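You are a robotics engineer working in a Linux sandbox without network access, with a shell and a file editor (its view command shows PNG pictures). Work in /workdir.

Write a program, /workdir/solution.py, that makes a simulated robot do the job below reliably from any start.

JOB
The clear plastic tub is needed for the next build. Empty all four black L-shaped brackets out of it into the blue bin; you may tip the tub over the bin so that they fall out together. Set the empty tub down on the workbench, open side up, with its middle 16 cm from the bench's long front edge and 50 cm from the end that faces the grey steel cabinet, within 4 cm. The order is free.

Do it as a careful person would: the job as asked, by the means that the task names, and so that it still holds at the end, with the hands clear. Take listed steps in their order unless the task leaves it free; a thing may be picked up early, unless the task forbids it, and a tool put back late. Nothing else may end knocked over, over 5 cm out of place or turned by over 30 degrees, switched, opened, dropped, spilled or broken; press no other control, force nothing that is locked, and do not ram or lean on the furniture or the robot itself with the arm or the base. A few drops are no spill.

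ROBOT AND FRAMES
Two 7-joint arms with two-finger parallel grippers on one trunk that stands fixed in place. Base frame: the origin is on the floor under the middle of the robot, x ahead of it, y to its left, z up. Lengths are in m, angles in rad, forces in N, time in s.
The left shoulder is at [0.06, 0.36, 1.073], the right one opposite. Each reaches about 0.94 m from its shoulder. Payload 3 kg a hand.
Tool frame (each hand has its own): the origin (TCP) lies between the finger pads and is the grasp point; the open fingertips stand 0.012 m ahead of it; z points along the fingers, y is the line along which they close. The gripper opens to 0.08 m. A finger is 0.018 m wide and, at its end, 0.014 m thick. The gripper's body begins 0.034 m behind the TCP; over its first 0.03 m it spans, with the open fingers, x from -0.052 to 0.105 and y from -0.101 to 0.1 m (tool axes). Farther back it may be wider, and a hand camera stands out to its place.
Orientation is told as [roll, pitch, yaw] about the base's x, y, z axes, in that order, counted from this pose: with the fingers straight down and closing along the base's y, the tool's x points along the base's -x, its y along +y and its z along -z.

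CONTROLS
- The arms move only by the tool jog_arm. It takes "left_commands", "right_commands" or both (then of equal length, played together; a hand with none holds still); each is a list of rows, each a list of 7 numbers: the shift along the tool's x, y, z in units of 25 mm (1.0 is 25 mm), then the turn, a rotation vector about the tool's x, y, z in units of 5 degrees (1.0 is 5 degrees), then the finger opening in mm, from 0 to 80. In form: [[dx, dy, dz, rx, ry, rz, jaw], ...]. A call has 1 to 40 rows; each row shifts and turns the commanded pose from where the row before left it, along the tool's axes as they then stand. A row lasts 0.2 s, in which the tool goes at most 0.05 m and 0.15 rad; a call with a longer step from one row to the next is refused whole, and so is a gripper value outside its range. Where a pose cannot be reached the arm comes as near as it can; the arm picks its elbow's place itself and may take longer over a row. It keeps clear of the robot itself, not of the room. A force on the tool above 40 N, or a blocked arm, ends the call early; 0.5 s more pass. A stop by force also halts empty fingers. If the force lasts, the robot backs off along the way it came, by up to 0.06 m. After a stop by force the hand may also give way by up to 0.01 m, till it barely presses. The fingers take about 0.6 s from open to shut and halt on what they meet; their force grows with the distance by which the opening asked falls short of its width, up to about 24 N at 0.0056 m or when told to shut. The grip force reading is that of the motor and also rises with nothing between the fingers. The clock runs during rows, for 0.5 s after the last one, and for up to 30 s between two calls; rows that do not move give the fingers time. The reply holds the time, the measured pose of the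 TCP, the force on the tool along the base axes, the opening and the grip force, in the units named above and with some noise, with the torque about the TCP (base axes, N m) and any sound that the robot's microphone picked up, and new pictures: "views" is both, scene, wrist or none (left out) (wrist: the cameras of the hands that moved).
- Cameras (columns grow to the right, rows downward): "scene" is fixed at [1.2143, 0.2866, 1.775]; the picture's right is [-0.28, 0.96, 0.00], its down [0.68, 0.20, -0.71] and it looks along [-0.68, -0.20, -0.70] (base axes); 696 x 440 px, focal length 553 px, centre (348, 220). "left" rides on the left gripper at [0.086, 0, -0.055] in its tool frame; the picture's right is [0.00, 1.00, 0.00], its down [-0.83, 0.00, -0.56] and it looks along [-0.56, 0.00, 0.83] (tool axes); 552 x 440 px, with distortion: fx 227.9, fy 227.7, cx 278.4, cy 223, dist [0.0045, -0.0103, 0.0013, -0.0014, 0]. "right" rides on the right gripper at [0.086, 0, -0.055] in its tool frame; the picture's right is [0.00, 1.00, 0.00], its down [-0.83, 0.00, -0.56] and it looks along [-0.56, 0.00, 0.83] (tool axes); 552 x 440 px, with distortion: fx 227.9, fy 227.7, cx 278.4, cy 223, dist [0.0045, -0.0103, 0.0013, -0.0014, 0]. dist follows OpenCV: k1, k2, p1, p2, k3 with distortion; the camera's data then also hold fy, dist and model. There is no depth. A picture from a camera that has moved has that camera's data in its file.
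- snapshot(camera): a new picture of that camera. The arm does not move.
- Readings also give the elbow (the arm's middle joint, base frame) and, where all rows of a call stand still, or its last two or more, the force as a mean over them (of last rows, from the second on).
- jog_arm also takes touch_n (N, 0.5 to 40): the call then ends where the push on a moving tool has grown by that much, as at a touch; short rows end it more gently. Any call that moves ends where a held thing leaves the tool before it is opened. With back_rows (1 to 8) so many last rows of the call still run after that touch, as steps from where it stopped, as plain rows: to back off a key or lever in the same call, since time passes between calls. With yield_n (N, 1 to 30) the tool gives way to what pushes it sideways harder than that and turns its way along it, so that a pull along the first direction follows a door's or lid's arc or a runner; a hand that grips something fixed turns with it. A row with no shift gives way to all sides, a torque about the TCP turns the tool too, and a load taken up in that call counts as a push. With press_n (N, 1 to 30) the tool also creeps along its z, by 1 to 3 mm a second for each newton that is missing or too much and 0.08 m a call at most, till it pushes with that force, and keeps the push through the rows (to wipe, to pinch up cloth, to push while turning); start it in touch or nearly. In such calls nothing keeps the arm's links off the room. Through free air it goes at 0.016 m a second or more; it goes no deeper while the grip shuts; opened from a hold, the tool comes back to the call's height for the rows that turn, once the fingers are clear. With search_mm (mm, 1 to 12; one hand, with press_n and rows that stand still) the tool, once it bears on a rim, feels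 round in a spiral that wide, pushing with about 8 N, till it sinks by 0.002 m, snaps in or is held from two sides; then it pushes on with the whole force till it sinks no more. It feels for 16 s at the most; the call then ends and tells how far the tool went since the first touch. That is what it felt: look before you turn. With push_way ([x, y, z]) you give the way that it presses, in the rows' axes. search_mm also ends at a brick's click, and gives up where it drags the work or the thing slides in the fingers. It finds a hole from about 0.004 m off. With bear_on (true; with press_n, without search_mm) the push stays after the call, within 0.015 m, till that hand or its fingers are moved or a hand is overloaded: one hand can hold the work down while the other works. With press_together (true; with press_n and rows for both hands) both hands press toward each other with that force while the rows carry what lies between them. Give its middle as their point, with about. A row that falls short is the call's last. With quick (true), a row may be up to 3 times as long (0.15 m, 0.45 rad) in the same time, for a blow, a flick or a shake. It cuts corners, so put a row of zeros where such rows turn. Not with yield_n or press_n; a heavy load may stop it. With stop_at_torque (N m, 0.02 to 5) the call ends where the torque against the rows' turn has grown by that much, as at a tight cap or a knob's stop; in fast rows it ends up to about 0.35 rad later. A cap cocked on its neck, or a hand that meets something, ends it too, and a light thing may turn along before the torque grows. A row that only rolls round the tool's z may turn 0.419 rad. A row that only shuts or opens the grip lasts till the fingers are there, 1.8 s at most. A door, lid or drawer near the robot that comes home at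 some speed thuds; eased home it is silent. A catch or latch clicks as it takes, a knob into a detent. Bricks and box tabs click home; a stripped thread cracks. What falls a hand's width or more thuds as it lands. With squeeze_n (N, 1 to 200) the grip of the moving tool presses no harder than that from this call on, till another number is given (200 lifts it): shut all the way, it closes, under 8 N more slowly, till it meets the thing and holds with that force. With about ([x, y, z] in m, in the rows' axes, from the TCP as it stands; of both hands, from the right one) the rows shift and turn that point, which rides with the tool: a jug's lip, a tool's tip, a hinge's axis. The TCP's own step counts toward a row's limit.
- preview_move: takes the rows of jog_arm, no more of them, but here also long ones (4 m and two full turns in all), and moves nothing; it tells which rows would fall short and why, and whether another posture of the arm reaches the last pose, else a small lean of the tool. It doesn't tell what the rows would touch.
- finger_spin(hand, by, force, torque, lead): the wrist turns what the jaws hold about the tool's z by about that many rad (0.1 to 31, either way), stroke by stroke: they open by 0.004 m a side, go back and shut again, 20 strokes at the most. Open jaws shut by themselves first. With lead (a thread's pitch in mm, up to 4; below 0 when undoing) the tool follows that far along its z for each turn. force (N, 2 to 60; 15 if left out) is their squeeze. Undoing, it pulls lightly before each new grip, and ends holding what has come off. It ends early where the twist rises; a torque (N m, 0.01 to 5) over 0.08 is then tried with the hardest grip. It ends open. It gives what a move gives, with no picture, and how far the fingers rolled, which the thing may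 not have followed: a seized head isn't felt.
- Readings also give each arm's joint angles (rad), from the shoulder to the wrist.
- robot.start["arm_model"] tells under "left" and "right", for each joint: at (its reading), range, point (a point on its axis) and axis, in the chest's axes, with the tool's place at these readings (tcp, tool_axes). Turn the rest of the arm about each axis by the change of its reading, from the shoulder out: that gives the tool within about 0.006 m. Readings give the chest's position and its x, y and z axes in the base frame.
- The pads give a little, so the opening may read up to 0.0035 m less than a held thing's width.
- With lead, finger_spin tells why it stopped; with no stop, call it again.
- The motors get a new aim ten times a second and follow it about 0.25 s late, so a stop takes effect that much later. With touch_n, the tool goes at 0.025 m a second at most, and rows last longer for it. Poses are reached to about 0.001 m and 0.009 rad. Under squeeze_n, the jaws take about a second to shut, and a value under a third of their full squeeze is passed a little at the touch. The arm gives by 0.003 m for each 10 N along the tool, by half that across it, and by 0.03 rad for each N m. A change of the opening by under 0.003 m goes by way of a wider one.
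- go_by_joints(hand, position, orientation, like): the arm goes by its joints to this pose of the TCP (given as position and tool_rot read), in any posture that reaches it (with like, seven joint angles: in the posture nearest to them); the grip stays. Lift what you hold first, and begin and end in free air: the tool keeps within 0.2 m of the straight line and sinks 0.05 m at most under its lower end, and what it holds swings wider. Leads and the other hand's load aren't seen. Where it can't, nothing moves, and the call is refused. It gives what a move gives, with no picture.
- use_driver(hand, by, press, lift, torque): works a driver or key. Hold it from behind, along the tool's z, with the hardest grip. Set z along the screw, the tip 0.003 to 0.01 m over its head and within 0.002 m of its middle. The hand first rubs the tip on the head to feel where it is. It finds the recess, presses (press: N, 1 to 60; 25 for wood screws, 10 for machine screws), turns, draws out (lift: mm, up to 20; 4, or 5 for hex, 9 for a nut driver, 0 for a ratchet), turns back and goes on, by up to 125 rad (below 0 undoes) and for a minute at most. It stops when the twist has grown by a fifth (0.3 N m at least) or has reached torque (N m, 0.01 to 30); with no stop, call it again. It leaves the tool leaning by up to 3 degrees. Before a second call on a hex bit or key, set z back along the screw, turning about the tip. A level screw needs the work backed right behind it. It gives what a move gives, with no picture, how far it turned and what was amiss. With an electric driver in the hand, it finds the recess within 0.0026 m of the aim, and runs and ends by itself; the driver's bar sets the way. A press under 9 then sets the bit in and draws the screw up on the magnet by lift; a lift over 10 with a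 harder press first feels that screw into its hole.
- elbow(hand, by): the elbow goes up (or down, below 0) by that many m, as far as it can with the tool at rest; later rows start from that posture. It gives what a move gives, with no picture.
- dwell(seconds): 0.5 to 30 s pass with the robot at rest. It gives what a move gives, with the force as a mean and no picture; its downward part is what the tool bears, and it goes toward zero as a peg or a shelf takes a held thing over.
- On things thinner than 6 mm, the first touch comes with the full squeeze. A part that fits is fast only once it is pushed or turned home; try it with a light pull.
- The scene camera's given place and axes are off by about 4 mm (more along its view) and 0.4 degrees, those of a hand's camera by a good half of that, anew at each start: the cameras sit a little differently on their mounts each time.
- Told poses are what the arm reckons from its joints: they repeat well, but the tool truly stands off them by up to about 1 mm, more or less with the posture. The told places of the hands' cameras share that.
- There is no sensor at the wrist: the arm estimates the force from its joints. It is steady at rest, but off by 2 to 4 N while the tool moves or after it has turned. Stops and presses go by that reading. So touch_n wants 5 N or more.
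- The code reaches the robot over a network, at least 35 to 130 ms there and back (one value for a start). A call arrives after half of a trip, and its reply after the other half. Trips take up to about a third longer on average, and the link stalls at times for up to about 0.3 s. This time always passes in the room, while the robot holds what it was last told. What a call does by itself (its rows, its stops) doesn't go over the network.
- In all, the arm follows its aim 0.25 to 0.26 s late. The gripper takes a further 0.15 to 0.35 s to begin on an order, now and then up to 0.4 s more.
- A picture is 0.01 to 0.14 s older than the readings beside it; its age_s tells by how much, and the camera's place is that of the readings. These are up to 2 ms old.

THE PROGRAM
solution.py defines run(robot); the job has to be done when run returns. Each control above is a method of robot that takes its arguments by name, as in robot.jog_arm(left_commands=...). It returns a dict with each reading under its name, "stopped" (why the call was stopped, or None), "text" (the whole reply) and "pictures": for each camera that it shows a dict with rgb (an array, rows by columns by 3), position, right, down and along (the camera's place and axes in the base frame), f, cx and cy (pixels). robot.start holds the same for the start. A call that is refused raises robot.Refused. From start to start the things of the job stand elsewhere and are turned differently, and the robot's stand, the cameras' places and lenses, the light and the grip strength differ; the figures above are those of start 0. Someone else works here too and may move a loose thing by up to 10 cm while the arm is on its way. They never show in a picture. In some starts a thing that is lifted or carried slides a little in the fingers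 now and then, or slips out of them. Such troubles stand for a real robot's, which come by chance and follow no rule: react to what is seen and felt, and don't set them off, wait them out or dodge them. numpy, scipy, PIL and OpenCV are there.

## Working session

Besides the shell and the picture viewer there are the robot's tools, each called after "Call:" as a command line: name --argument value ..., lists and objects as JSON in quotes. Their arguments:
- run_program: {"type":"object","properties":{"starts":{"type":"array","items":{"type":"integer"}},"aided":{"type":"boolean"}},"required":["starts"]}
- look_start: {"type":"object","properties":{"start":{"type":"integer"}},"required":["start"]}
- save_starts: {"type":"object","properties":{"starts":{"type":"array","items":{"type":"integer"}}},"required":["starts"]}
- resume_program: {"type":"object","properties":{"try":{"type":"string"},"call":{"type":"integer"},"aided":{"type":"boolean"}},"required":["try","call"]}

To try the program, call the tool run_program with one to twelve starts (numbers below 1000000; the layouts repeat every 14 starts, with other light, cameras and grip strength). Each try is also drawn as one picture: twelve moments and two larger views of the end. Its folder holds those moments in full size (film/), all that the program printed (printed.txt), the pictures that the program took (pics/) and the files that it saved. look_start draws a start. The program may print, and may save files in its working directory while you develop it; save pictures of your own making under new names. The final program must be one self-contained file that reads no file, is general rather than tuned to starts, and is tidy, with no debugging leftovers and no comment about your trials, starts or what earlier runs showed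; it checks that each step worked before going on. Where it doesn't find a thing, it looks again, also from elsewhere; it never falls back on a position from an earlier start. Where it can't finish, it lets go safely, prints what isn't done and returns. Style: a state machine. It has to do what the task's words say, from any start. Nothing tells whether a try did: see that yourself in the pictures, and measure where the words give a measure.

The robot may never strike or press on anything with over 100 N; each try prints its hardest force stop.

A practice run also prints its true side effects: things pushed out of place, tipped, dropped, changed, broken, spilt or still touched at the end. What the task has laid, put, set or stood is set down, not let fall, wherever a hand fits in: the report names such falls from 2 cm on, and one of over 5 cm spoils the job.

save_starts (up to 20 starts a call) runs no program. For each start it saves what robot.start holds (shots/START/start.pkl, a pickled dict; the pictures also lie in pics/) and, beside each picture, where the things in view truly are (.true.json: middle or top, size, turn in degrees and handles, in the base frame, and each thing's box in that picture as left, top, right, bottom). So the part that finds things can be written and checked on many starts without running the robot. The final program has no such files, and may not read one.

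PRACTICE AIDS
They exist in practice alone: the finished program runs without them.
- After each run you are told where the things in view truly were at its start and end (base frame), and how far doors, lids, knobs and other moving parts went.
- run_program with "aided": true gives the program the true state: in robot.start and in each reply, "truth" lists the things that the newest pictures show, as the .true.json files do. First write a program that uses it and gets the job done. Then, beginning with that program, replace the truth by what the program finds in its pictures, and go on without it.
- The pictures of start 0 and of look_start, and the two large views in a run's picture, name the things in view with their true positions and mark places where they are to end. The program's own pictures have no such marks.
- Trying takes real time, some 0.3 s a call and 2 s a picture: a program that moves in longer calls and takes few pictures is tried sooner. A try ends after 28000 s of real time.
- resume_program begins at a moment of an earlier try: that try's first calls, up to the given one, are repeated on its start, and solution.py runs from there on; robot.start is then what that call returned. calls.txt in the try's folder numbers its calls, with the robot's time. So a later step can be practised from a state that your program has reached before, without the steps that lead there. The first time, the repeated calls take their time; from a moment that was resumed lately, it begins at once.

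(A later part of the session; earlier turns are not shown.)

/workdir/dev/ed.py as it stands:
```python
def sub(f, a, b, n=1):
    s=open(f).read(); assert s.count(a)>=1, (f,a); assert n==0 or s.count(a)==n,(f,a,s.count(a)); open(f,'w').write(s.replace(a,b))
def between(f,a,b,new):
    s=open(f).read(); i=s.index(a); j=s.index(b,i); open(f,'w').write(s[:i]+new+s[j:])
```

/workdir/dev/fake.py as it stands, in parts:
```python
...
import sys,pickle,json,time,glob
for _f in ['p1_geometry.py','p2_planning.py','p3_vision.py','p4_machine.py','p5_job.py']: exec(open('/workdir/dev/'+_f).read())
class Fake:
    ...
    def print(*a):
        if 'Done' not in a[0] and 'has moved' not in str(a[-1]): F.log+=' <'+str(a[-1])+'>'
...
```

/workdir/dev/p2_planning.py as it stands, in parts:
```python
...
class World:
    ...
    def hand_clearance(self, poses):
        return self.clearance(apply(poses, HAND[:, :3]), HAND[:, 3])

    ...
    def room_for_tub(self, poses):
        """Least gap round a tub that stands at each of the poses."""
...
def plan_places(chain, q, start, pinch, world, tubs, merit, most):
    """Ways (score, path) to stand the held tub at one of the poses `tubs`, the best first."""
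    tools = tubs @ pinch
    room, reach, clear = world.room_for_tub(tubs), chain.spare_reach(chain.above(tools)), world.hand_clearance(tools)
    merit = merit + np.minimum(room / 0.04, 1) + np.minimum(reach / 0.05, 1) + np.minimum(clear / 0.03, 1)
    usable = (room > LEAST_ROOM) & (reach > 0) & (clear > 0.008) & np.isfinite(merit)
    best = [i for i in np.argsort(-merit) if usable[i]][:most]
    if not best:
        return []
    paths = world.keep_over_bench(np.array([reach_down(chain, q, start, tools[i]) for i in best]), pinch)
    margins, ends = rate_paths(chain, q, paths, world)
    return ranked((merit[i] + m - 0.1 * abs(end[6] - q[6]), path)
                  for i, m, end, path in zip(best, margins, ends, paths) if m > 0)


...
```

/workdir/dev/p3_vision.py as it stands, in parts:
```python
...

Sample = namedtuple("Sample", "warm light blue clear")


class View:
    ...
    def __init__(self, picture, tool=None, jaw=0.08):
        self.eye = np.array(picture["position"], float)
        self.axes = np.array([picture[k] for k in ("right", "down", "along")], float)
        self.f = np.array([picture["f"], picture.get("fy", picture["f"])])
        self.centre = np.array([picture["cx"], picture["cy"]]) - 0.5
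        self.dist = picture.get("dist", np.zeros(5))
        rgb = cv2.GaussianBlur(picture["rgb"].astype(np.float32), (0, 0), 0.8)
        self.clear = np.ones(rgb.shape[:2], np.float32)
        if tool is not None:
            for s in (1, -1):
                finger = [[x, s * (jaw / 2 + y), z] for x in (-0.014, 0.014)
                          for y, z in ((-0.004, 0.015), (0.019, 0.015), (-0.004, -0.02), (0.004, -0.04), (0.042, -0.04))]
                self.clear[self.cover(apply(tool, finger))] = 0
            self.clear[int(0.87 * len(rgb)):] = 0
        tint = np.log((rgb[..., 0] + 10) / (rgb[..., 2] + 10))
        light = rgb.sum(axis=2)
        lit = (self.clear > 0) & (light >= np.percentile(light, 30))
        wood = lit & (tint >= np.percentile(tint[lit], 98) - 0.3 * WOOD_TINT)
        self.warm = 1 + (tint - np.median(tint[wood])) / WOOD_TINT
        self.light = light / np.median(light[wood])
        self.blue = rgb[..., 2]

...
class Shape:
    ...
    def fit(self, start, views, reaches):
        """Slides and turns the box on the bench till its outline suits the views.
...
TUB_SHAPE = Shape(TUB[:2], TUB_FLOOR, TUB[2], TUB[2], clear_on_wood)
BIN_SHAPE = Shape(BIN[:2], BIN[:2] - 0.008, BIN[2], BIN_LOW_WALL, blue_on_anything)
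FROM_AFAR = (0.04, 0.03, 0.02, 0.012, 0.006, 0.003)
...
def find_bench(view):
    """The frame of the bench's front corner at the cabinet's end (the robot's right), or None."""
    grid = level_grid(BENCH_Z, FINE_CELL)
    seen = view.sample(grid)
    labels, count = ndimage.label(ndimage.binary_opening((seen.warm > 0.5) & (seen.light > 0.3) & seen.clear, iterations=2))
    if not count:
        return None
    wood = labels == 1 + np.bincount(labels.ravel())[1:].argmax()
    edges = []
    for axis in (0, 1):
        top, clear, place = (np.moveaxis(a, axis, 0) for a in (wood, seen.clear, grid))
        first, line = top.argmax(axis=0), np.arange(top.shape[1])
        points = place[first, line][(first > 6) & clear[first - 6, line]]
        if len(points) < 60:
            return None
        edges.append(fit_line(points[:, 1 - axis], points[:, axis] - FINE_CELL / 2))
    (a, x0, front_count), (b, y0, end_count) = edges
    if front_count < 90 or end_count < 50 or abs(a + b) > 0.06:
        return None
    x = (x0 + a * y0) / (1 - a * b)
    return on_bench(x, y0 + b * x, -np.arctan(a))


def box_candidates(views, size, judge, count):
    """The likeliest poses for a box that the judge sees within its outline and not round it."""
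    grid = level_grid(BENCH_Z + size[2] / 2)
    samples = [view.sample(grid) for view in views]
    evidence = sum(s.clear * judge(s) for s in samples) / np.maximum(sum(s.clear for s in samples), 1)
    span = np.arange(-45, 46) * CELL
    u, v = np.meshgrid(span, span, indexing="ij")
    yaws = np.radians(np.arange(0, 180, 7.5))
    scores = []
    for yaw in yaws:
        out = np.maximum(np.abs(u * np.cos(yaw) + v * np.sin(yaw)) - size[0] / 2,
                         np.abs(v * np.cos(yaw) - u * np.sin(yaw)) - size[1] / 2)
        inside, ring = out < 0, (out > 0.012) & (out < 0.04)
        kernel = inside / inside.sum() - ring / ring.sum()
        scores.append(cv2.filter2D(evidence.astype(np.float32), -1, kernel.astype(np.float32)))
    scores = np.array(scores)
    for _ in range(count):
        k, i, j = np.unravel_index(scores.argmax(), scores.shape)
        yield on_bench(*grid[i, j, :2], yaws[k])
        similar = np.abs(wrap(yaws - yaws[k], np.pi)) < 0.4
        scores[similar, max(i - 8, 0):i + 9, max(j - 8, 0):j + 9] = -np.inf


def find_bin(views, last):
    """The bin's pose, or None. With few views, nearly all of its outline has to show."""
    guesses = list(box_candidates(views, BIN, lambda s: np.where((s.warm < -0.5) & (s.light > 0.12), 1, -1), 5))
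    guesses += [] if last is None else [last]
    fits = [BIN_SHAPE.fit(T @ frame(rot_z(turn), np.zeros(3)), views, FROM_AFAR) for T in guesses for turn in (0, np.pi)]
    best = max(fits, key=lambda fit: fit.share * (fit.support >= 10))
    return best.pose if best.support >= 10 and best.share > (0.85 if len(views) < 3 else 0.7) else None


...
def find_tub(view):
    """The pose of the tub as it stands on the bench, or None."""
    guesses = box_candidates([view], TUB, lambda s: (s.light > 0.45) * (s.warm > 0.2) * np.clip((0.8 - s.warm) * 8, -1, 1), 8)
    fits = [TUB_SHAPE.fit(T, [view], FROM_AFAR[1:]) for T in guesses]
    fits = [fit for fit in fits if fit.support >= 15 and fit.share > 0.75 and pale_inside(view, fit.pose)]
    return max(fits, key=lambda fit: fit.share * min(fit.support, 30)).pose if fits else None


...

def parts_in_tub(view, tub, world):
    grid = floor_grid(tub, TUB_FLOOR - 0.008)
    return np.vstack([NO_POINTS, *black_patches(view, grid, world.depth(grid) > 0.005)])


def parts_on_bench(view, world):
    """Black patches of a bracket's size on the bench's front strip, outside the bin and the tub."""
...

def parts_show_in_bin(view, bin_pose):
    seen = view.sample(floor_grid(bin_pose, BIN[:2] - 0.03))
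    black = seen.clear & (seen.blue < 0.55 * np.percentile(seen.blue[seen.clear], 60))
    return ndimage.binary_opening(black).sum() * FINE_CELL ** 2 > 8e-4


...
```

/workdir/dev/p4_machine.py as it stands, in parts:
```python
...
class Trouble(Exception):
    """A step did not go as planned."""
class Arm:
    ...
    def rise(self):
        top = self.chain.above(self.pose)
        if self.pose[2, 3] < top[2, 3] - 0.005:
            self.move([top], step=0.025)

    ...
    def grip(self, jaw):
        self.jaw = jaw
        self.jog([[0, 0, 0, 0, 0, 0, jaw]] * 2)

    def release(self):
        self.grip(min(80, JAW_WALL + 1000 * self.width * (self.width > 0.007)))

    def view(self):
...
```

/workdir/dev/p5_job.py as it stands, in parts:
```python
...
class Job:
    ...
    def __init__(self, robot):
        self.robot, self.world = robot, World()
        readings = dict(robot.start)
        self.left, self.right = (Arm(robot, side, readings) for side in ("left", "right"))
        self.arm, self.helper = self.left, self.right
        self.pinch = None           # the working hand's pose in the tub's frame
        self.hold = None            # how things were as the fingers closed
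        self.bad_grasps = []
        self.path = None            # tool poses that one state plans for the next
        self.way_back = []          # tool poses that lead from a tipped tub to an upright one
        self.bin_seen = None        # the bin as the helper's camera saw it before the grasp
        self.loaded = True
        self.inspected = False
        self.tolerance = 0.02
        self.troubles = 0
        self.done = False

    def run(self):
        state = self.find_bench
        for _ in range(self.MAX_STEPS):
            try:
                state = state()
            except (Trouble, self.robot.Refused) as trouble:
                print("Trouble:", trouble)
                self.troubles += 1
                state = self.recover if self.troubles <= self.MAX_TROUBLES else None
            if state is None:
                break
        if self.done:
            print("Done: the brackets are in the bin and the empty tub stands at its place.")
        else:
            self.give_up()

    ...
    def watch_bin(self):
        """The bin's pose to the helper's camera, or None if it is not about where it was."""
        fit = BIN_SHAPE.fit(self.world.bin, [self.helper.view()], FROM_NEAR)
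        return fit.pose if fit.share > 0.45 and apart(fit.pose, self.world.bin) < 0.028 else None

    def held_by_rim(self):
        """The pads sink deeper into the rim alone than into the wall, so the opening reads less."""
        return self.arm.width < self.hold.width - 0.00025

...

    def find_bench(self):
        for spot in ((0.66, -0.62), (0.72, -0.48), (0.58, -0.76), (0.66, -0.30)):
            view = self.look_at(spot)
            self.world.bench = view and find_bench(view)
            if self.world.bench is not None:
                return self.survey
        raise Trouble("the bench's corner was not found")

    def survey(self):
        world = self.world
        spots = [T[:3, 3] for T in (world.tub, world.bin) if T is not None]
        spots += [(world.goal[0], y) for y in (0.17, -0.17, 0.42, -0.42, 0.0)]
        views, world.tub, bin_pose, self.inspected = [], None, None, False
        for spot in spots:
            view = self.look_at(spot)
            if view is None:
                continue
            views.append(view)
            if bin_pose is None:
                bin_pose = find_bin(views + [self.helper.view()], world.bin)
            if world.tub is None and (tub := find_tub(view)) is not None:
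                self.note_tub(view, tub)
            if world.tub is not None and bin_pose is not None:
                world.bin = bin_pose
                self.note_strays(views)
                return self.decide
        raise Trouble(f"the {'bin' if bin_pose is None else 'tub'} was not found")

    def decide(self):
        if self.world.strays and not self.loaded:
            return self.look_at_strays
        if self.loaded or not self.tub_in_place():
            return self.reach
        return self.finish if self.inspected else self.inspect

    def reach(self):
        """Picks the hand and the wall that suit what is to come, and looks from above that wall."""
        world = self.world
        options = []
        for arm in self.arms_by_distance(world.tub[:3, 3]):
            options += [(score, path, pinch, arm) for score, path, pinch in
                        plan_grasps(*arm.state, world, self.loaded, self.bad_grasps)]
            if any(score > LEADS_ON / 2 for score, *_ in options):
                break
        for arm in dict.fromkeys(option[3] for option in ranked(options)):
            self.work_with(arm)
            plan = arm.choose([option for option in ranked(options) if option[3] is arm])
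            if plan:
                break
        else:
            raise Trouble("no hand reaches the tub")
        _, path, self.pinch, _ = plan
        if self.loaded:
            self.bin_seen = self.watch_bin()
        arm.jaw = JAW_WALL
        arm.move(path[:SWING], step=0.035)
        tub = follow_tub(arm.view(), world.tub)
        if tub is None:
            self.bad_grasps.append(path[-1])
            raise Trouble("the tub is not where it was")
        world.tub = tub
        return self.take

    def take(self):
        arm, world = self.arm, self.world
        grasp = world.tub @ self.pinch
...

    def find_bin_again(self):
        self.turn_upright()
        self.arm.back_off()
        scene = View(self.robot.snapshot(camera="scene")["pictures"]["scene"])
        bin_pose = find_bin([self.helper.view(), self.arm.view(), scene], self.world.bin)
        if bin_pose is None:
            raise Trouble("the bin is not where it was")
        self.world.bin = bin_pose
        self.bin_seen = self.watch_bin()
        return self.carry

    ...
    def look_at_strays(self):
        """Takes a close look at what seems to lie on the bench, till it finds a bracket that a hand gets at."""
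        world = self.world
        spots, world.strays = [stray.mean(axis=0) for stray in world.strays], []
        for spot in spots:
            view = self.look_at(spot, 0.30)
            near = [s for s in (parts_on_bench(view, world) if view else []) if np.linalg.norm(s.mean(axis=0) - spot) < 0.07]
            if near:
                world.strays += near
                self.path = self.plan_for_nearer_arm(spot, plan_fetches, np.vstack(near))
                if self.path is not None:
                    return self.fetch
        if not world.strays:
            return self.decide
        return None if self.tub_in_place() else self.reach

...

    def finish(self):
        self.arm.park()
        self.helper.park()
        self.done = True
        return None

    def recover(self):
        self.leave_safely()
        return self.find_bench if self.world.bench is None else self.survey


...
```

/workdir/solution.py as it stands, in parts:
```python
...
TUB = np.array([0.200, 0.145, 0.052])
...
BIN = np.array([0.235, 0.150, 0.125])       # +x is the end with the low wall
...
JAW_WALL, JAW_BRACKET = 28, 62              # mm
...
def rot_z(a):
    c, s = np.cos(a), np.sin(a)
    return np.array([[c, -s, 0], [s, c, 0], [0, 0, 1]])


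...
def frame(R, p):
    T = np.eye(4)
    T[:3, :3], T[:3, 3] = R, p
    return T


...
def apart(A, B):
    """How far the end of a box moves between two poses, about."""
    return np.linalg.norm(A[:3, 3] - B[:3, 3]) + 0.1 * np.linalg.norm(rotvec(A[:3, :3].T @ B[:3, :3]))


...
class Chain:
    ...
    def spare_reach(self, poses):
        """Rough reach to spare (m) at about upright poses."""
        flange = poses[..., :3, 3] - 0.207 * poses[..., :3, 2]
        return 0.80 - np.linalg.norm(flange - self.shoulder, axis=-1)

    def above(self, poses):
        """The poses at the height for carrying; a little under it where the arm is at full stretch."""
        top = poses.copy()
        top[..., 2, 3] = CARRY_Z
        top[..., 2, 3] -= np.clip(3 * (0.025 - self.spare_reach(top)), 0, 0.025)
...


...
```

View /workdir/view/m.png

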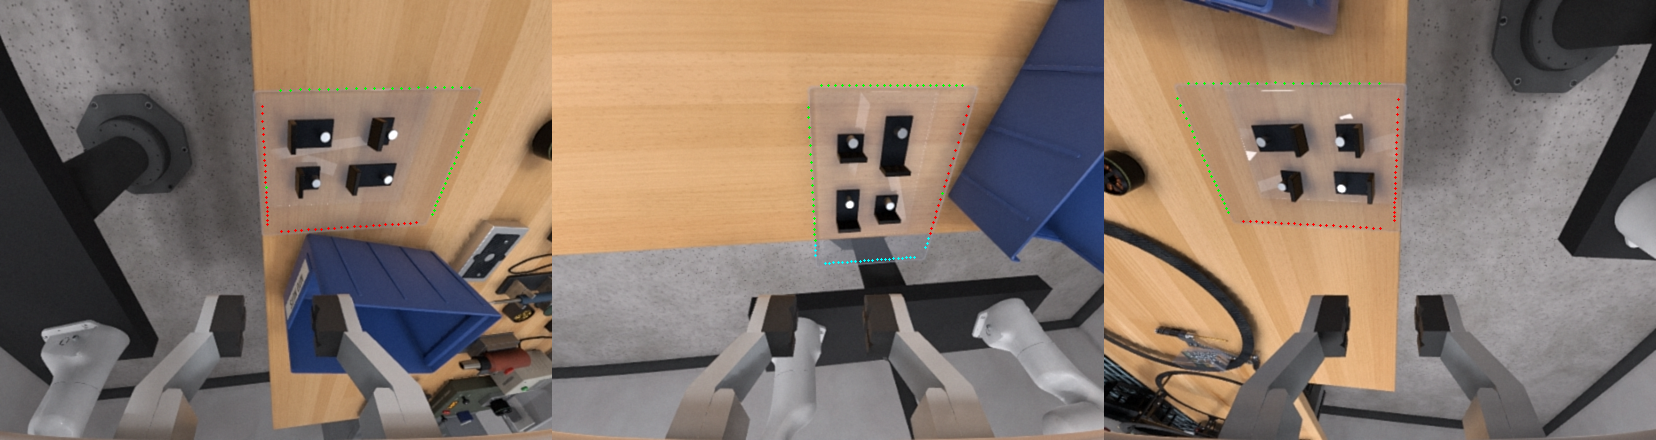

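```bash
cd /workdir/dev; python3 - <<'E'
from ed import *
f='p5_job.py'
sub(f,'''        if tub is None:
            self.bad_grasps.append(path[-1])
            raise Trouble("the tub is not where it was")
        world.tub = tub
        return self.take

    def take(self):
''','''        if tub is not None:
            world.tub = tub
        return self.take

    def take(self):
        """Makes sure from close by that the tub still stands there, pinches its wall and lifts it."""
''')
sub(f,'''        seen = self.watch_bin()
        if seen is None or self.bin_seen is None or apart(seen, self.bin_seen) > 0.008:
''','''        if not self.bin_confirmed and self.bin_may_have_moved():
''')
sub(f,'''    def held_by_rim(self):''','''    def bin_may_have_moved(self):
        seen = self.watch_bin()
        return seen is None or self.bin_seen is None or apart(seen, self.bin_seen) > 0.008

    def held_by_rim(self):''')
sub(f,'''        self.world.bin = bin_pose
        self.bin_seen = self.watch_bin()
''','''        self.bin_confirmed = apart(bin_pose, self.world.bin) < 0.012
        self.world.bin = bin_pose
        self.bin_seen = self.watch_bin()
''')
sub(f,"        self.inspected = False\n        arm.rise()","        self.bin_confirmed = self.inspected = False\n        arm.rise()")
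sub(f,'''        self.loaded = True
        self.inspected = False
        self.tolerance = 0.02
''','''        self.bin_confirmed = False  # found again at the same place, with the tub in hand
        self.loaded = True
        self.inspected = False      # brackets were seen in the bin, with nothing moved since
        self.tolerance = 0.02       # on the tub's place
''')
sub(f,"        self.bad_grasps = []\n","        self.bad_grasps = []        # tool poses of grasps that failed\n")
sub(f,"            except (Trouble, self.robot.Refused) as trouble:\n                print(\"Trouble:\", trouble)\n                self.troubles","            except self.failures as trouble:\n                print(\"Trouble:\", trouble)\n                self.troubles")
sub(f,"except (Trouble, self.robot.Refused) as trouble:","except self.failures as trouble:")
sub(f,"        readings = dict(robot.start)\n","        self.failures = (Trouble, robot.Refused, ValueError)\n        readings = dict(robot.start)\n")
sub(f,"    def find_bench(self):\n",'''    def find_bench(self):
        """Looks for the bench's corner by the cabinet, from which the tub's place is measured."""
''')
sub(f,"    def survey(self):\n",'''    def survey(self):
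        """Finds the tub and the bin: first where they were last seen, then all along the bench."""
''')
sub(f,"    def find_bin_again(self):\n",'''    def find_bin_again(self):
        """Turns the tub upright and looks for the bin with all three cameras."""
''')
sub(f,"    def recover(self):\n",'''    def recover(self):
        """After any trouble: empties the hand and starts afresh from what the cameras show."""
''')
sub(f,"    def decide(self):\n",'''    def decide(self):
        """Picks the next part of the job from what was last seen."""
''')
sub(f,"    def finish(self):\n",'''    def finish(self):
        """Takes both hands clear."""
''')
sub(f,'''            near = [s for s in (parts_on_bench(view, world) if view else []) if np.linalg.norm(s.mean(axis=0) - spot) < 0.07]
''','''            seen = parts_on_bench(view, world) if view else []
            near = [stray for stray in seen if np.linalg.norm(stray.mean(axis=0) - spot) < 0.07]
''')
sub('p4_machine.py',"        self.grip(min(80, JAW_WALL + 1000 * self.width * (self.width > 0.007)))\n","        self.grip(JAW_WALL if self.width < 0.007 else min(80, 1000 * self.width + 25))\n")
f='p3_vision.py'
sub(f,'''                finger = [[x, s * (jaw / 2 + y), z] for x in (-0.014, 0.014)
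                          for y, z in ((-0.004, 0.015), (0.019, 0.015), (-0.004, -0.02), (0.004, -0.04), (0.042, -0.04))]
''','''                finger = [[x, s * (jaw / 2 + y), z] for x in (-0.014, 0.014) for y, z in FINGER_PROFILE]
''')
sub(f,'''
Sample = namedtuple(''','''FINGER_PROFILE = ((-0.004, 0.015), (0.019, 0.015), (-0.004, -0.02), (0.004, -0.04), (0.042, -0.04))

Sample = namedtuple(''')
sub(f,'''    labels, count = ndimage.label(ndimage.binary_opening((seen.warm > 0.5) & (seen.light > 0.3) & seen.clear, iterations=2))
''','''    wooden = (seen.warm > 0.5) & (seen.light > 0.3) & seen.clear
    labels, count = ndimage.label(ndimage.binary_opening(wooden, iterations=2))
''')
sub(f,'''    guesses = list(box_candidates(views, BIN, lambda s: np.where((s.warm < -0.5) & (s.light > 0.12), 1, -1), 5))
    guesses += [] if last is None else [last]
    fits = [BIN_SHAPE.fit(T @ frame(rot_z(turn), np.zeros(3)), views, FROM_AFAR) for T in guesses for turn in (0, np.pi)]
''','''    guesses = list(box_candidates(views, BIN, looks_blue, 5)) + ([] if last is None else [last])
    guesses += [T @ frame(rot_z(np.pi), np.zeros(3)) for T in guesses]
    fits = [BIN_SHAPE.fit(T, views, FROM_AFAR) for T in guesses]
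''')
sub(f,'''    guesses = box_candidates([view], TUB, lambda s: (s.light > 0.45) * (s.warm > 0.2) * np.clip((0.8 - s.warm) * 8, -1, 1), 8)
    fits = [TUB_SHAPE.fit(T, [view], FROM_AFAR[1:]) for T in guesses]
''','''    fits = [TUB_SHAPE.fit(T, [view], FROM_AFAR[1:]) for T in box_candidates([view], TUB, looks_pale, 8)]
''')
sub(f,'''def box_candidates(''','''def looks_blue(seen):
    return np.where((seen.warm < -0.5) & (seen.light > 0.12), 1, -1)


def looks_pale(seen):
    return (seen.light > 0.45) * (seen.warm > 0.2) * np.clip((0.8 - seen.warm) * 8, -1, 1)


def box_candidates(''')
sub(f,'''def parts_in_tub(view, tub, world):
''','''def parts_in_tub(view, tub, world):
    """Points of the black things on the tub's floor."""
''')
sub(f,'''def parts_show_in_bin(view, bin_pose):
''','''def parts_show_in_bin(view, bin_pose):
    """Whether something black lies on the bin's floor."""
''')
sub('p2_planning.py','''    room, reach, clear = world.room_for_tub(tubs), chain.spare_reach(chain.above(tools)), world.hand_clearance(tools)
''','''    room, clear = world.room_for_tub(tubs), world.hand_clearance(tools)
    reach = chain.spare_reach(chain.above(tools))
''')
E
sh build.sh; awk 'length>120{print FILENAME":"FNR": "length}' ../solution.py; python3 - <<'E'
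import ast,re
s=open('/workdir/solution.py').read(); t=ast.parse(s); names=set()
for n in ast.walk(t):
    if isinstance(n,(ast.FunctionDef,ast.ClassDef)): names.add(n.name)
for n in t.body:
    if isinstance(n,ast.Assign):
        for x in ast.walk(n.targets[0]):
            if isinstance(x,ast.Name): names.add(x.id)
print('unused',[n for n in names if len(re.findall(r'\b'+n+r'\b',s))<2])
E
OMP_NUM_THREADS=1 OPENBLAS_NUM_THREADS=1 python3 fake.py 1 3 2 | tail -1; cp ../solution.py bak/solution_v1.py
```

```text
1303 ../solution.py
unused []
28/28 takes Counter({2: 23, 1: 3, 3: 2}) err 0.009
```

Call:
run_program --starts '[100,101,102,103,104,105,106,107,108,109,110,111]'

```text
start 100: the program ran to its end; ended at 118 s after 63 calls; force stops 0; side effects: none; picture: runs/019_start100/film.png
truly, at the start (base frame, m): short camera bracket middle [0.669, 0.294, 0.917], turned -82.0 degrees; parts bin middle [0.686, -0.05, 0.962], turned -96.0 degrees; long camera bracket middle [0.681, 0.215, 0.917], turned -81.0 degrees; tiny camera bracket middle [0.733, 0.222, 0.917], turned -82.0 degrees; medium camera bracket middle [0.721, 0.302, 0.917], turned -81.0 degrees; clear parts tub middle [0.7, 0.258, 0.926], turned -81.0 degrees; workbench front strip top [0.64, 0.07, 0.9], turned -90.0 degrees; brushless motor middle [0.87, 0.24, 0.923], turned -90.0 degrees
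truly, at the end (base frame, m): parts bin middle [0.684, -0.05, 0.962], turned -96.0 degrees; medium camera bracket middle [0.637, -0.008, 0.919], turned -2.0 degrees; clear parts tub middle [0.65, -0.268, 0.926], turned 165.0 degrees; workbench front strip top [0.64, 0.07, 0.9], turned -90.0 degrees
truly, parts that move: bench scale tare button slides from 0 (shut) to 2 (open) mm: -0 at the start, -0 to -0 on the way, -0 at the end; near jig screw turns from 0 (shut) to 612 (open) degrees: 0 at the start, 0 to 0 on the way, 0 at the end; outer jig screw turns from 0 (shut) to 612 (open) degrees: 0 at the start, 0 to 0 on the way, 0 at the end; shrink sleeve slides from -12 (shut) to 76 (open) mm: -0 at the start, -0 to -0 on the way, -0 at the end
Done: the brackets are in the bin and the empty tub stands at its place.

start 101: the program ran to its end; ended at 131 s after 69 calls; force stops 0; side effects: none; picture: runs/019_start101/film.png
truly, at the start (base frame, m): short camera bracket middle [0.608, 0.321, 0.917], turned -91.0 degrees; parts bin middle [0.634, -0.026, 0.962], turned 14.0 degrees; long camera bracket middle [0.608, 0.241, 0.917], turned -91.0 degrees; tiny camera bracket middle [0.66, 0.241, 0.917], turned -91.0 degrees; medium camera bracket middle [0.66, 0.321, 0.917], turned -91.0 degrees; clear parts tub middle [0.633, 0.281, 0.926], turned -91.0 degrees; workbench front strip top [0.64, 0.02, 0.9], turned -90.0 degrees
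truly, at the end (base frame, m): short camera bracket middle [0.606, 0.035, 0.917], turned 58.0 degrees; parts bin middle [0.634, -0.026, 0.962], turned 14.0 degrees; long camera bracket middle [0.64, -0.007, 0.917], turned -14.0 degrees; tiny camera bracket middle [0.585, 0.004, 0.917], turned 156.0 degrees; medium camera bracket middle [0.631, -0.002, 0.926], turned 90.0 degrees; clear parts tub middle [0.662, -0.325, 0.926], turned -180.0 degrees
truly, parts that move: bench scale tare button slides from 0 (shut) to 2 (open) mm: -0 at the start, -0 to -0 on the way, -0 at the end; shrink sleeve slides from -12 (shut) to 76 (open) mm: -0 at the start, -0 to -0 on the way, -0 at the end
Done: the brackets are in the bin and the empty tub stands at its place.

start 102: the program ran to its end; ended at 121 s after 65 calls; force stops 0; side effects: none; picture: runs/019_start102/film.png
truly, at the start (base frame, m): short camera bracket middle [0.681, 0.244, 0.917], turned 99.0 degrees; parts bin middle [0.728, 0.074, 0.962], turned 90.0 degrees; long camera bracket middle [0.669, 0.323, 0.917], turned 99.0 degrees; tiny camera bracket middle [0.617, 0.315, 0.917], turned 99.0 degrees; medium camera bracket middle [0.629, 0.236, 0.917], turned 99.0 degrees; clear parts tub middle [0.65, 0.28, 0.926], turned 99.0 degrees; workbench front strip top [0.69, 0.07, 0.9], turned -90.0 degrees
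truly, at the end (base frame, m): short camera bracket middle [0.766, 0.098, 0.919], turned 25.0 degrees; parts bin middle [0.728, 0.074, 0.962], turned 90.0 degrees; long camera bracket middle [0.771, 0.044, 0.912], turned -101.0 degrees; tiny camera bracket middle [0.686, 0.119, 0.917], turned -78.0 degrees; medium camera bracket middle [0.812, 0.024, 0.917], turned -9.0 degrees; clear parts tub middle [0.711, -0.273, 0.926], turned 180.0 degrees; workbench front strip top [0.69, 0.07, 0.9], turned -90.0 degrees
truly, parts that move: bench scale tare button slides from 0 (shut) to 2 (open) mm: -0 at the start, -0 to -0 on the way, -0 at the end; shrink sleeve slides from -12 (shut) to 76 (open) mm: -0 at the start, -0 to -0 on the way, -0 at the end; outer jig screw turns from 0 (shut) to 612 (open) degrees: 0 at the start, 0 to 0 on the way, 0 at the end
Done: the brackets are in the bin and the empty tub stands at its place.

start 103: the program ran to its end; ended at 119 s after 65 calls; force stops 0; side effects: none; picture: runs/019_start103/film.png
truly, at the start (base frame, m): short camera bracket middle [0.609, 0.196, 0.917], turned 0.0 degrees; parts bin middle [0.708, 0.013, 0.962], turned -104.0 degrees; long camera bracket middle [0.689, 0.196, 0.917], turned 0.0 degrees; tiny camera bracket middle [0.689, 0.248, 0.917], turned 0.0 degrees; medium camera bracket middle [0.609, 0.248, 0.917], turned 0.0 degrees; clear parts tub middle [0.649, 0.221, 0.926], turned 0.0 degrees; workbench front strip top [0.69, 0.07, 0.9], turned -90.0 degrees
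truly, at the end (base frame, m): short camera bracket middle [0.754, 0.01, 0.917], turned 95.0 degrees; parts bin middle [0.708, 0.013, 0.962], turned -104.0 degrees; medium camera bracket middle [0.622, -0.01, 0.929], turned 115.0 degrees; clear parts tub middle [0.71, -0.269, 0.926], turned 0.0 degrees; workbench front strip top [0.69, 0.07, 0.9], turned -90.0 degrees
truly, parts that move: bench scale tare button slides from 0 (shut) to 2 (open) mm: -0 at the start, -0 to -0 on the way, -0 at the end; outer jig screw turns from 0 (shut) to 612 (open) degrees: 0 at the start, 0 to 0 on the way, 0 at the end; shrink sleeve slides from -12 (shut) to 76 (open) mm: -0 at the start, -0 to -0 on the way, -0 at the end
Done: the brackets are in the bin and the empty tub stands at its place.

start 104: the program ran to its end; ended at 85 s after 46 calls; force stops 0; side effects: none; picture: runs/019_start104/film.png
truly, at the start (base frame, m): short camera bracket middle [0.696, 0.297, 0.917], turned 2.0 degrees; parts bin middle [0.684, 0.015, 0.962], turned 63.0 degrees; long camera bracket middle [0.776, 0.3, 0.917], turned 2.0 degrees; tiny camera bracket middle [0.774, 0.352, 0.917], turned 2.0 degrees; medium camera bracket middle [0.694, 0.349, 0.917], turned 2.0 degrees; clear parts tub middle [0.735, 0.324, 0.926], turned 2.0 degrees; workbench front strip top [0.69, 0.12, 0.9], turned -90.0 degrees
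truly, at the end (base frame, m): short camera bracket middle [0.662, 0.002, 0.919], turned -158.0 degrees; parts bin middle [0.684, 0.015, 0.962], turned 63.0 degrees; medium camera bracket middle [0.606, 0.014, 0.913], turned -56.0 degrees; clear parts tub middle [0.708, -0.217, 0.926], turned -15.0 degrees; workbench front strip top [0.69, 0.12, 0.9], turned -90.0 degrees
truly, parts that move: bench scale tare button slides from 0 (shut) to 2 (open) mm: -0 at the start, -0 to -0 on the way, -0 at the end; near jig screw turns from 0 (shut) to 612 (open) degrees: 0 at the start, 0 to 0 on the way, 0 at the end; shrink sleeve slides from -12 (shut) to 76 (open) mm: -0 at the start, -0 to -0 on the way, -0 at the end
Done: the brackets are in the bin and the empty tub stands at its place.

start 105: the program ran to its end; ended at 128 s after 65 calls; force stops 0; side effects: none; picture: runs/019_start105/film.png
truly, at the start (base frame, m): short camera bracket middle [0.666, 0.307, 0.917], turned -54.0 degrees; parts bin middle [0.75, 0.01, 0.962], turned -100.0 degrees; long camera bracket middle [0.714, 0.243, 0.917], turned -54.0 degrees; tiny camera bracket middle [0.755, 0.274, 0.917], turned -54.0 degrees; medium camera bracket middle [0.708, 0.338, 0.917], turned -54.0 degrees; clear parts tub middle [0.71, 0.29, 0.926], turned -54.0 degrees; workbench front strip top [0.74, 0.12, 0.9], turned -90.0 degrees
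truly, at the end (base frame, m): parts bin middle [0.75, 0.01, 0.962], turned -100.0 degrees; long camera bracket middle [0.813, -0.01, 0.917], turned 92.0 degrees; medium camera bracket middle [0.779, 0.007, 0.92], turned 54.0 degrees; clear parts tub middle [0.756, -0.22, 0.926], turned 0.0 degrees; workbench front strip top [0.74, 0.12, 0.9], turned -90.0 degrees
truly, parts that move: bench scale tare button slides from 0 (shut) to 2 (open) mm: -0 at the start, -0 to -0 on the way, -0 at the end; shrink sleeve slides from -12 (shut) to 76 (open) mm: -0 at the start, -0 to -0 on the way, -0 at the end
Done: the brackets are in the bin and the empty tub stands at its place.

start 106: the program ran to its end; ended at 118 s after 63 calls; force stops 0; side effects: none; picture: runs/019_start106/film.png
truly, at the start (base frame, m): short camera bracket middle [0.719, 0.304, 0.917], turned -148.0 degrees; parts bin middle [0.696, -0.007, 0.962], turned 119.0 degrees; long camera bracket middle [0.651, 0.262, 0.917], turned -148.0 degrees; tiny camera bracket middle [0.678, 0.218, 0.917], turned -148.0 degrees; medium camera bracket middle [0.746, 0.26, 0.917], turned -148.0 degrees; clear parts tub middle [0.698, 0.262, 0.926], turned -148.0 degrees; workbench front strip top [0.69, 0.07, 0.9], turned -90.0 degrees
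truly, at the end (base frame, m): short camera bracket middle [0.741, 0.001, 0.92], turned 36.0 degrees; parts bin middle [0.696, -0.007, 0.962], turned 119.0 degrees; long camera bracket middle [0.776, 0.015, 0.917], turned 24.0 degrees; tiny camera bracket middle [0.71, -0.016, 0.913], turned 49.0 degrees; medium camera bracket middle [0.675, 0.002, 0.917], turned -134.0 degrees; clear parts tub middle [0.711, -0.27, 0.926], turned -165.0 degrees; workbench front strip top [0.69, 0.07, 0.9], turned -90.0 degrees
truly, parts that move: bench scale tare button slides from 0 (shut) to 2 (open) mm: -0 at the start, -0 to -0 on the way, -0 at the end; shrink sleeve slides from -12 (shut) to 76 (open) mm: -0 at the start, -0 to -0 on the way, -0 at the end; near jig screw turns from 0 (shut) to 612 (open) degrees: 0 at the start, 0 to 0 on the way, 0 at the end
Done: the brackets are in the bin and the empty tub stands at its place.

start 107: the program ran to its end; ended at 111 s after 64 calls; force stops 0; side effects: none; picture: runs/019_start107/film.png
truly, at the start (base frame, m): short camera bracket middle [0.825, 0.246, 0.917], turned 86.0 degrees; parts bin middle [0.824, -0.029, 0.962], turned -7.0 degrees; long camera bracket middle [0.831, 0.326, 0.917], turned 86.0 degrees; tiny camera bracket middle [0.779, 0.33, 0.917], turned 86.0 degrees; medium camera bracket middle [0.773, 0.25, 0.917], turned 86.0 degrees; clear parts tub middle [0.803, 0.288, 0.926], turned 86.0 degrees; workbench front strip top [0.74, 0.07, 0.9], turned -90.0 degrees
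truly, at the end (base frame, m): parts bin middle [0.824, -0.029, 0.962], turned -7.0 degrees; long camera bracket middle [0.857, 0.031, 0.929], turned 1.0 degrees; medium camera bracket middle [0.871, 0.008, 0.917], turned -90.0 degrees; clear parts tub middle [0.756, -0.271, 0.926], turned 0.0 degrees; workbench front strip top [0.74, 0.07, 0.9], turned -90.0 degrees
truly, parts that move: bench scale tare button slides from 0 (shut) to 2 (open) mm: -0 at the start, -0 to -0 on the way, -0 at the end; near jig screw turns from 0 (shut) to 612 (open) degrees: 0 at the start, 0 to 0 on the way, 0 at the end; shrink sleeve slides from -12 (shut) to 76 (open) mm: -0 at the start, -0 to -0 on the way, -0 at the end
Done: the brackets are in the bin and the empty tub stands at its place.

start 108: the program ran to its end; ended at 134 s after 71 calls; force stops 0; side effects: none; picture: runs/019_start108/film.png
truly, at the start (base frame, m): short camera bracket middle [0.624, 0.292, 0.917], turned 38.0 degrees; parts bin middle [0.649, 0.014, 0.962], turned -78.0 degrees; long camera bracket middle [0.687, 0.341, 0.917], turned 38.0 degrees; tiny camera bracket middle [0.655, 0.382, 0.917], turned 38.0 degrees; medium camera bracket middle [0.592, 0.333, 0.917], turned 38.0 degrees; clear parts tub middle [0.64, 0.336, 0.926], turned 38.0 degrees; workbench front strip top [0.69, 0.07, 0.9], turned -90.0 degrees
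truly, at the end (base frame, m): parts bin middle [0.649, 0.014, 0.962], turned -78.0 degrees; long camera bracket middle [0.725, 0.064, 0.934], turned 35.0 degrees; tiny camera bracket middle [0.697, 0.037, 0.915], turned 130.0 degrees; medium camera bracket middle [0.561, -0.015, 0.919], turned -115.0 degrees; clear parts tub middle [0.706, -0.273, 0.926], turned 0.0 degrees; workbench front strip top [0.69, 0.07, 0.9], turned -90.0 degrees
truly, parts that move: bench scale tare button slides from 0 (shut) to 2 (open) mm: -0 at the start, -0 to -0 on the way, -0 at the end; shrink sleeve slides from -12 (shut) to 76 (open) mm: -0 at the start, -0 to -0 on the way, -0 at the end; outer jig screw turns from 0 (shut) to 612 (open) degrees: 0 at the start, 0 to 0 on the way, 0 at the end
Done: the brackets are in the bin and the empty tub stands at its place.

start 109: the program ran to its end; ended at 110 s after 63 calls; force stops 0; side effects: none; picture: runs/019_start109/film.png
truly, at the start (base frame, m): short camera bracket middle [0.619, 0.169, 0.917], turned 15.0 degrees; parts bin middle [0.658, -0.03, 0.962], turned 111.0 degrees; long camera bracket middle [0.696, 0.189, 0.917], turned 15.0 degrees; tiny camera bracket middle [0.683, 0.239, 0.917], turned 15.0 degrees; medium camera bracket middle [0.605, 0.219, 0.917], turned 15.0 degrees; clear parts tub middle [0.651, 0.203, 0.926], turned 15.0 degrees; workbench front strip top [0.64, 0.07, 0.9], turned -90.0 degrees
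truly, at the end (base frame, m): short camera bracket middle [0.718, -0.02, 0.919], turned 176.0 degrees; parts bin middle [0.658, -0.03, 0.962], turned 111.0 degrees; long camera bracket middle [0.745, 0.003, 0.919], turned 108.0 degrees; tiny camera bracket middle [0.682, -0.006, 0.916], turned -118.0 degrees; medium camera bracket middle [0.58, -0.048, 0.917], turned -148.0 degrees; clear parts tub middle [0.658, -0.276, 0.926], turned 0.0 degrees; workbench front strip top [0.64, 0.07, 0.9], turned -90.0 degrees
truly, parts that move: bench scale tare button slides from 0 (shut) to 2 (open) mm: -0 at the start, -0 to -0 on the way, -0 at the end; near jig screw turns from 0 (shut) to 612 (open) degrees: 0 at the start, 0 to 0 on the way, 0 at the end; shrink sleeve slides from -12 (shut) to 76 (open) mm: -0 at the start, -0 to -0 on the way, -0 at the end
Done: the brackets are in the bin and the empty tub stands at its place.

start 110: the program ran to its end; ended at 137 s after 80 calls; force stops 0; side effects: none; picture: runs/019_start110/film.png
truly, at the start (base frame, m): short camera bracket middle [0.723, 0.231, 0.917], turned 36.0 degrees; parts bin middle [0.791, -0.03, 0.962], turned -93.0 degrees; long camera bracket middle [0.787, 0.278, 0.917], turned 36.0 degrees; tiny camera bracket middle [0.756, 0.32, 0.917], turned 36.0 degrees; medium camera bracket middle [0.692, 0.273, 0.917], turned 36.0 degrees; clear parts tub middle [0.74, 0.275, 0.926], turned 36.0 degrees; workbench front strip top [0.74, 0.07, 0.9], turned -90.0 degrees
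truly, at the end (base frame, m): short camera bracket middle [0.726, 0.006, 0.913], turned 110.0 degrees; parts bin middle [0.791, -0.03, 0.962], turned -93.0 degrees; long camera bracket middle [0.873, -0.055, 0.919], turned 59.0 degrees; tiny camera bracket middle [0.83, -0.067, 0.919], turned 128.0 degrees; medium camera bracket middle [0.716, -0.048, 0.919], turned 52.0 degrees; clear parts tub middle [0.758, -0.271, 0.926], turned 0.0 degrees; workbench front strip top [0.74, 0.07, 0.9], turned -90.0 degrees
truly, parts that move: bench scale tare button slides from 0 (shut) to 2 (open) mm: -0 at the start, -0 to -0 on the way, -0 at the end; shrink sleeve slides from -12 (shut) to 76 (open) mm: -0 at the start, -0 to -0 on the way, -0 at the end
Trouble: the left hand lost its hold
Done: the brackets are in the bin and the empty tub stands at its place.

start 111: the program ran to its end; ended at 116 s after 63 calls; force stops 0; side effects: none; picture: runs/019_start111/film.png
truly, at the start (base frame, m): short camera bracket middle [0.664, 0.328, 0.917], turned -163.0 degrees; parts bin middle [0.718, 0.005, 0.962], turned 167.0 degrees; long camera bracket middle [0.587, 0.304, 0.917], turned -163.0 degrees; tiny camera bracket middle [0.603, 0.255, 0.917], turned -163.0 degrees; medium camera bracket middle [0.679, 0.278, 0.917], turned -163.0 degrees; clear parts tub middle [0.633, 0.292, 0.926], turned -163.0 degrees; workbench front strip top [0.69, 0.07, 0.9], turned -90.0 degrees
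truly, at the end (base frame, m): short camera bracket middle [0.668, -0.002, 0.915], turned 14.0 degrees; parts bin middle [0.718, 0.005, 0.962], turned 167.0 degrees; long camera bracket middle [0.728, 0.083, 0.919], turned -132.0 degrees; tiny camera bracket middle [0.739, 0.065, 0.917], turned -150.0 degrees; medium camera bracket middle [0.681, 0.086, 0.919], turned 75.0 degrees; clear parts tub middle [0.711, -0.27, 0.926], turned 180.0 degrees; workbench front strip top [0.69, 0.07, 0.9], turned -90.0 degrees
truly, parts that move: bench scale tare button slides from 0 (shut) to 2 (open) mm: -0 at the start, -0 to -0 on the way, -0 at the end; shrink sleeve slides from -12 (shut) to 76 (open) mm: -0 at the start, -0 to -0 on the way, -0 at the end
Done: the brackets are in the bin and the empty tub stands at its place.
```

```bash
cd /workdir/dev; ls ../runs/019_start100/pics | tail -8; cat > binview.py <<'E'
import sys,glob,json,numpy as np,cv2
ims=[]
for d in [d for a in sys.argv[1:] for d in sorted(glob.glob('/workdir/runs/'+a))]:
    f=sorted(p for p in glob.glob(d+'/pics/*.png'))[-3]; im=cv2.imread(f); x=im.astype(int)
    m=((x[...,0]-x[...,2])>25).astype(np.uint8); n,l,st,_=cv2.connectedComponentsWithStats(cv2.morphologyEx(m,cv2.MORPH_CLOSE,np.ones((9,9))))
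    k=1+st[1:,4].argmax(); cx,cy=st[k,0]+st[k,2]//2,st[k,1]+st[k,3]//2
    c=cv2.getRectSubPix(im,(190,190),(float(cx),float(cy))); c=cv2.resize((255*(c/255.)**.6).astype(np.uint8),(360,360),interpolation=cv2.INTER_CUBIC)
    cv2.putText(c,d.split('start')[-1],(4,18),0,.6,(0,255,255),2); ims.append(c)
ims+=[ims[0]*0]*(-len(ims)%4)
cv2.imwrite('/workdir/view/m.png',np.vstack([np.hstack(ims[i:i+4]) for i in range(0,len(ims),4)]))
E
python3 binview.py '019_*'
```

```text
068_left.json
068_left.png
073_right.json
073_right.png
077_right.json
077_right.png
078_left.json
078_left.png
```

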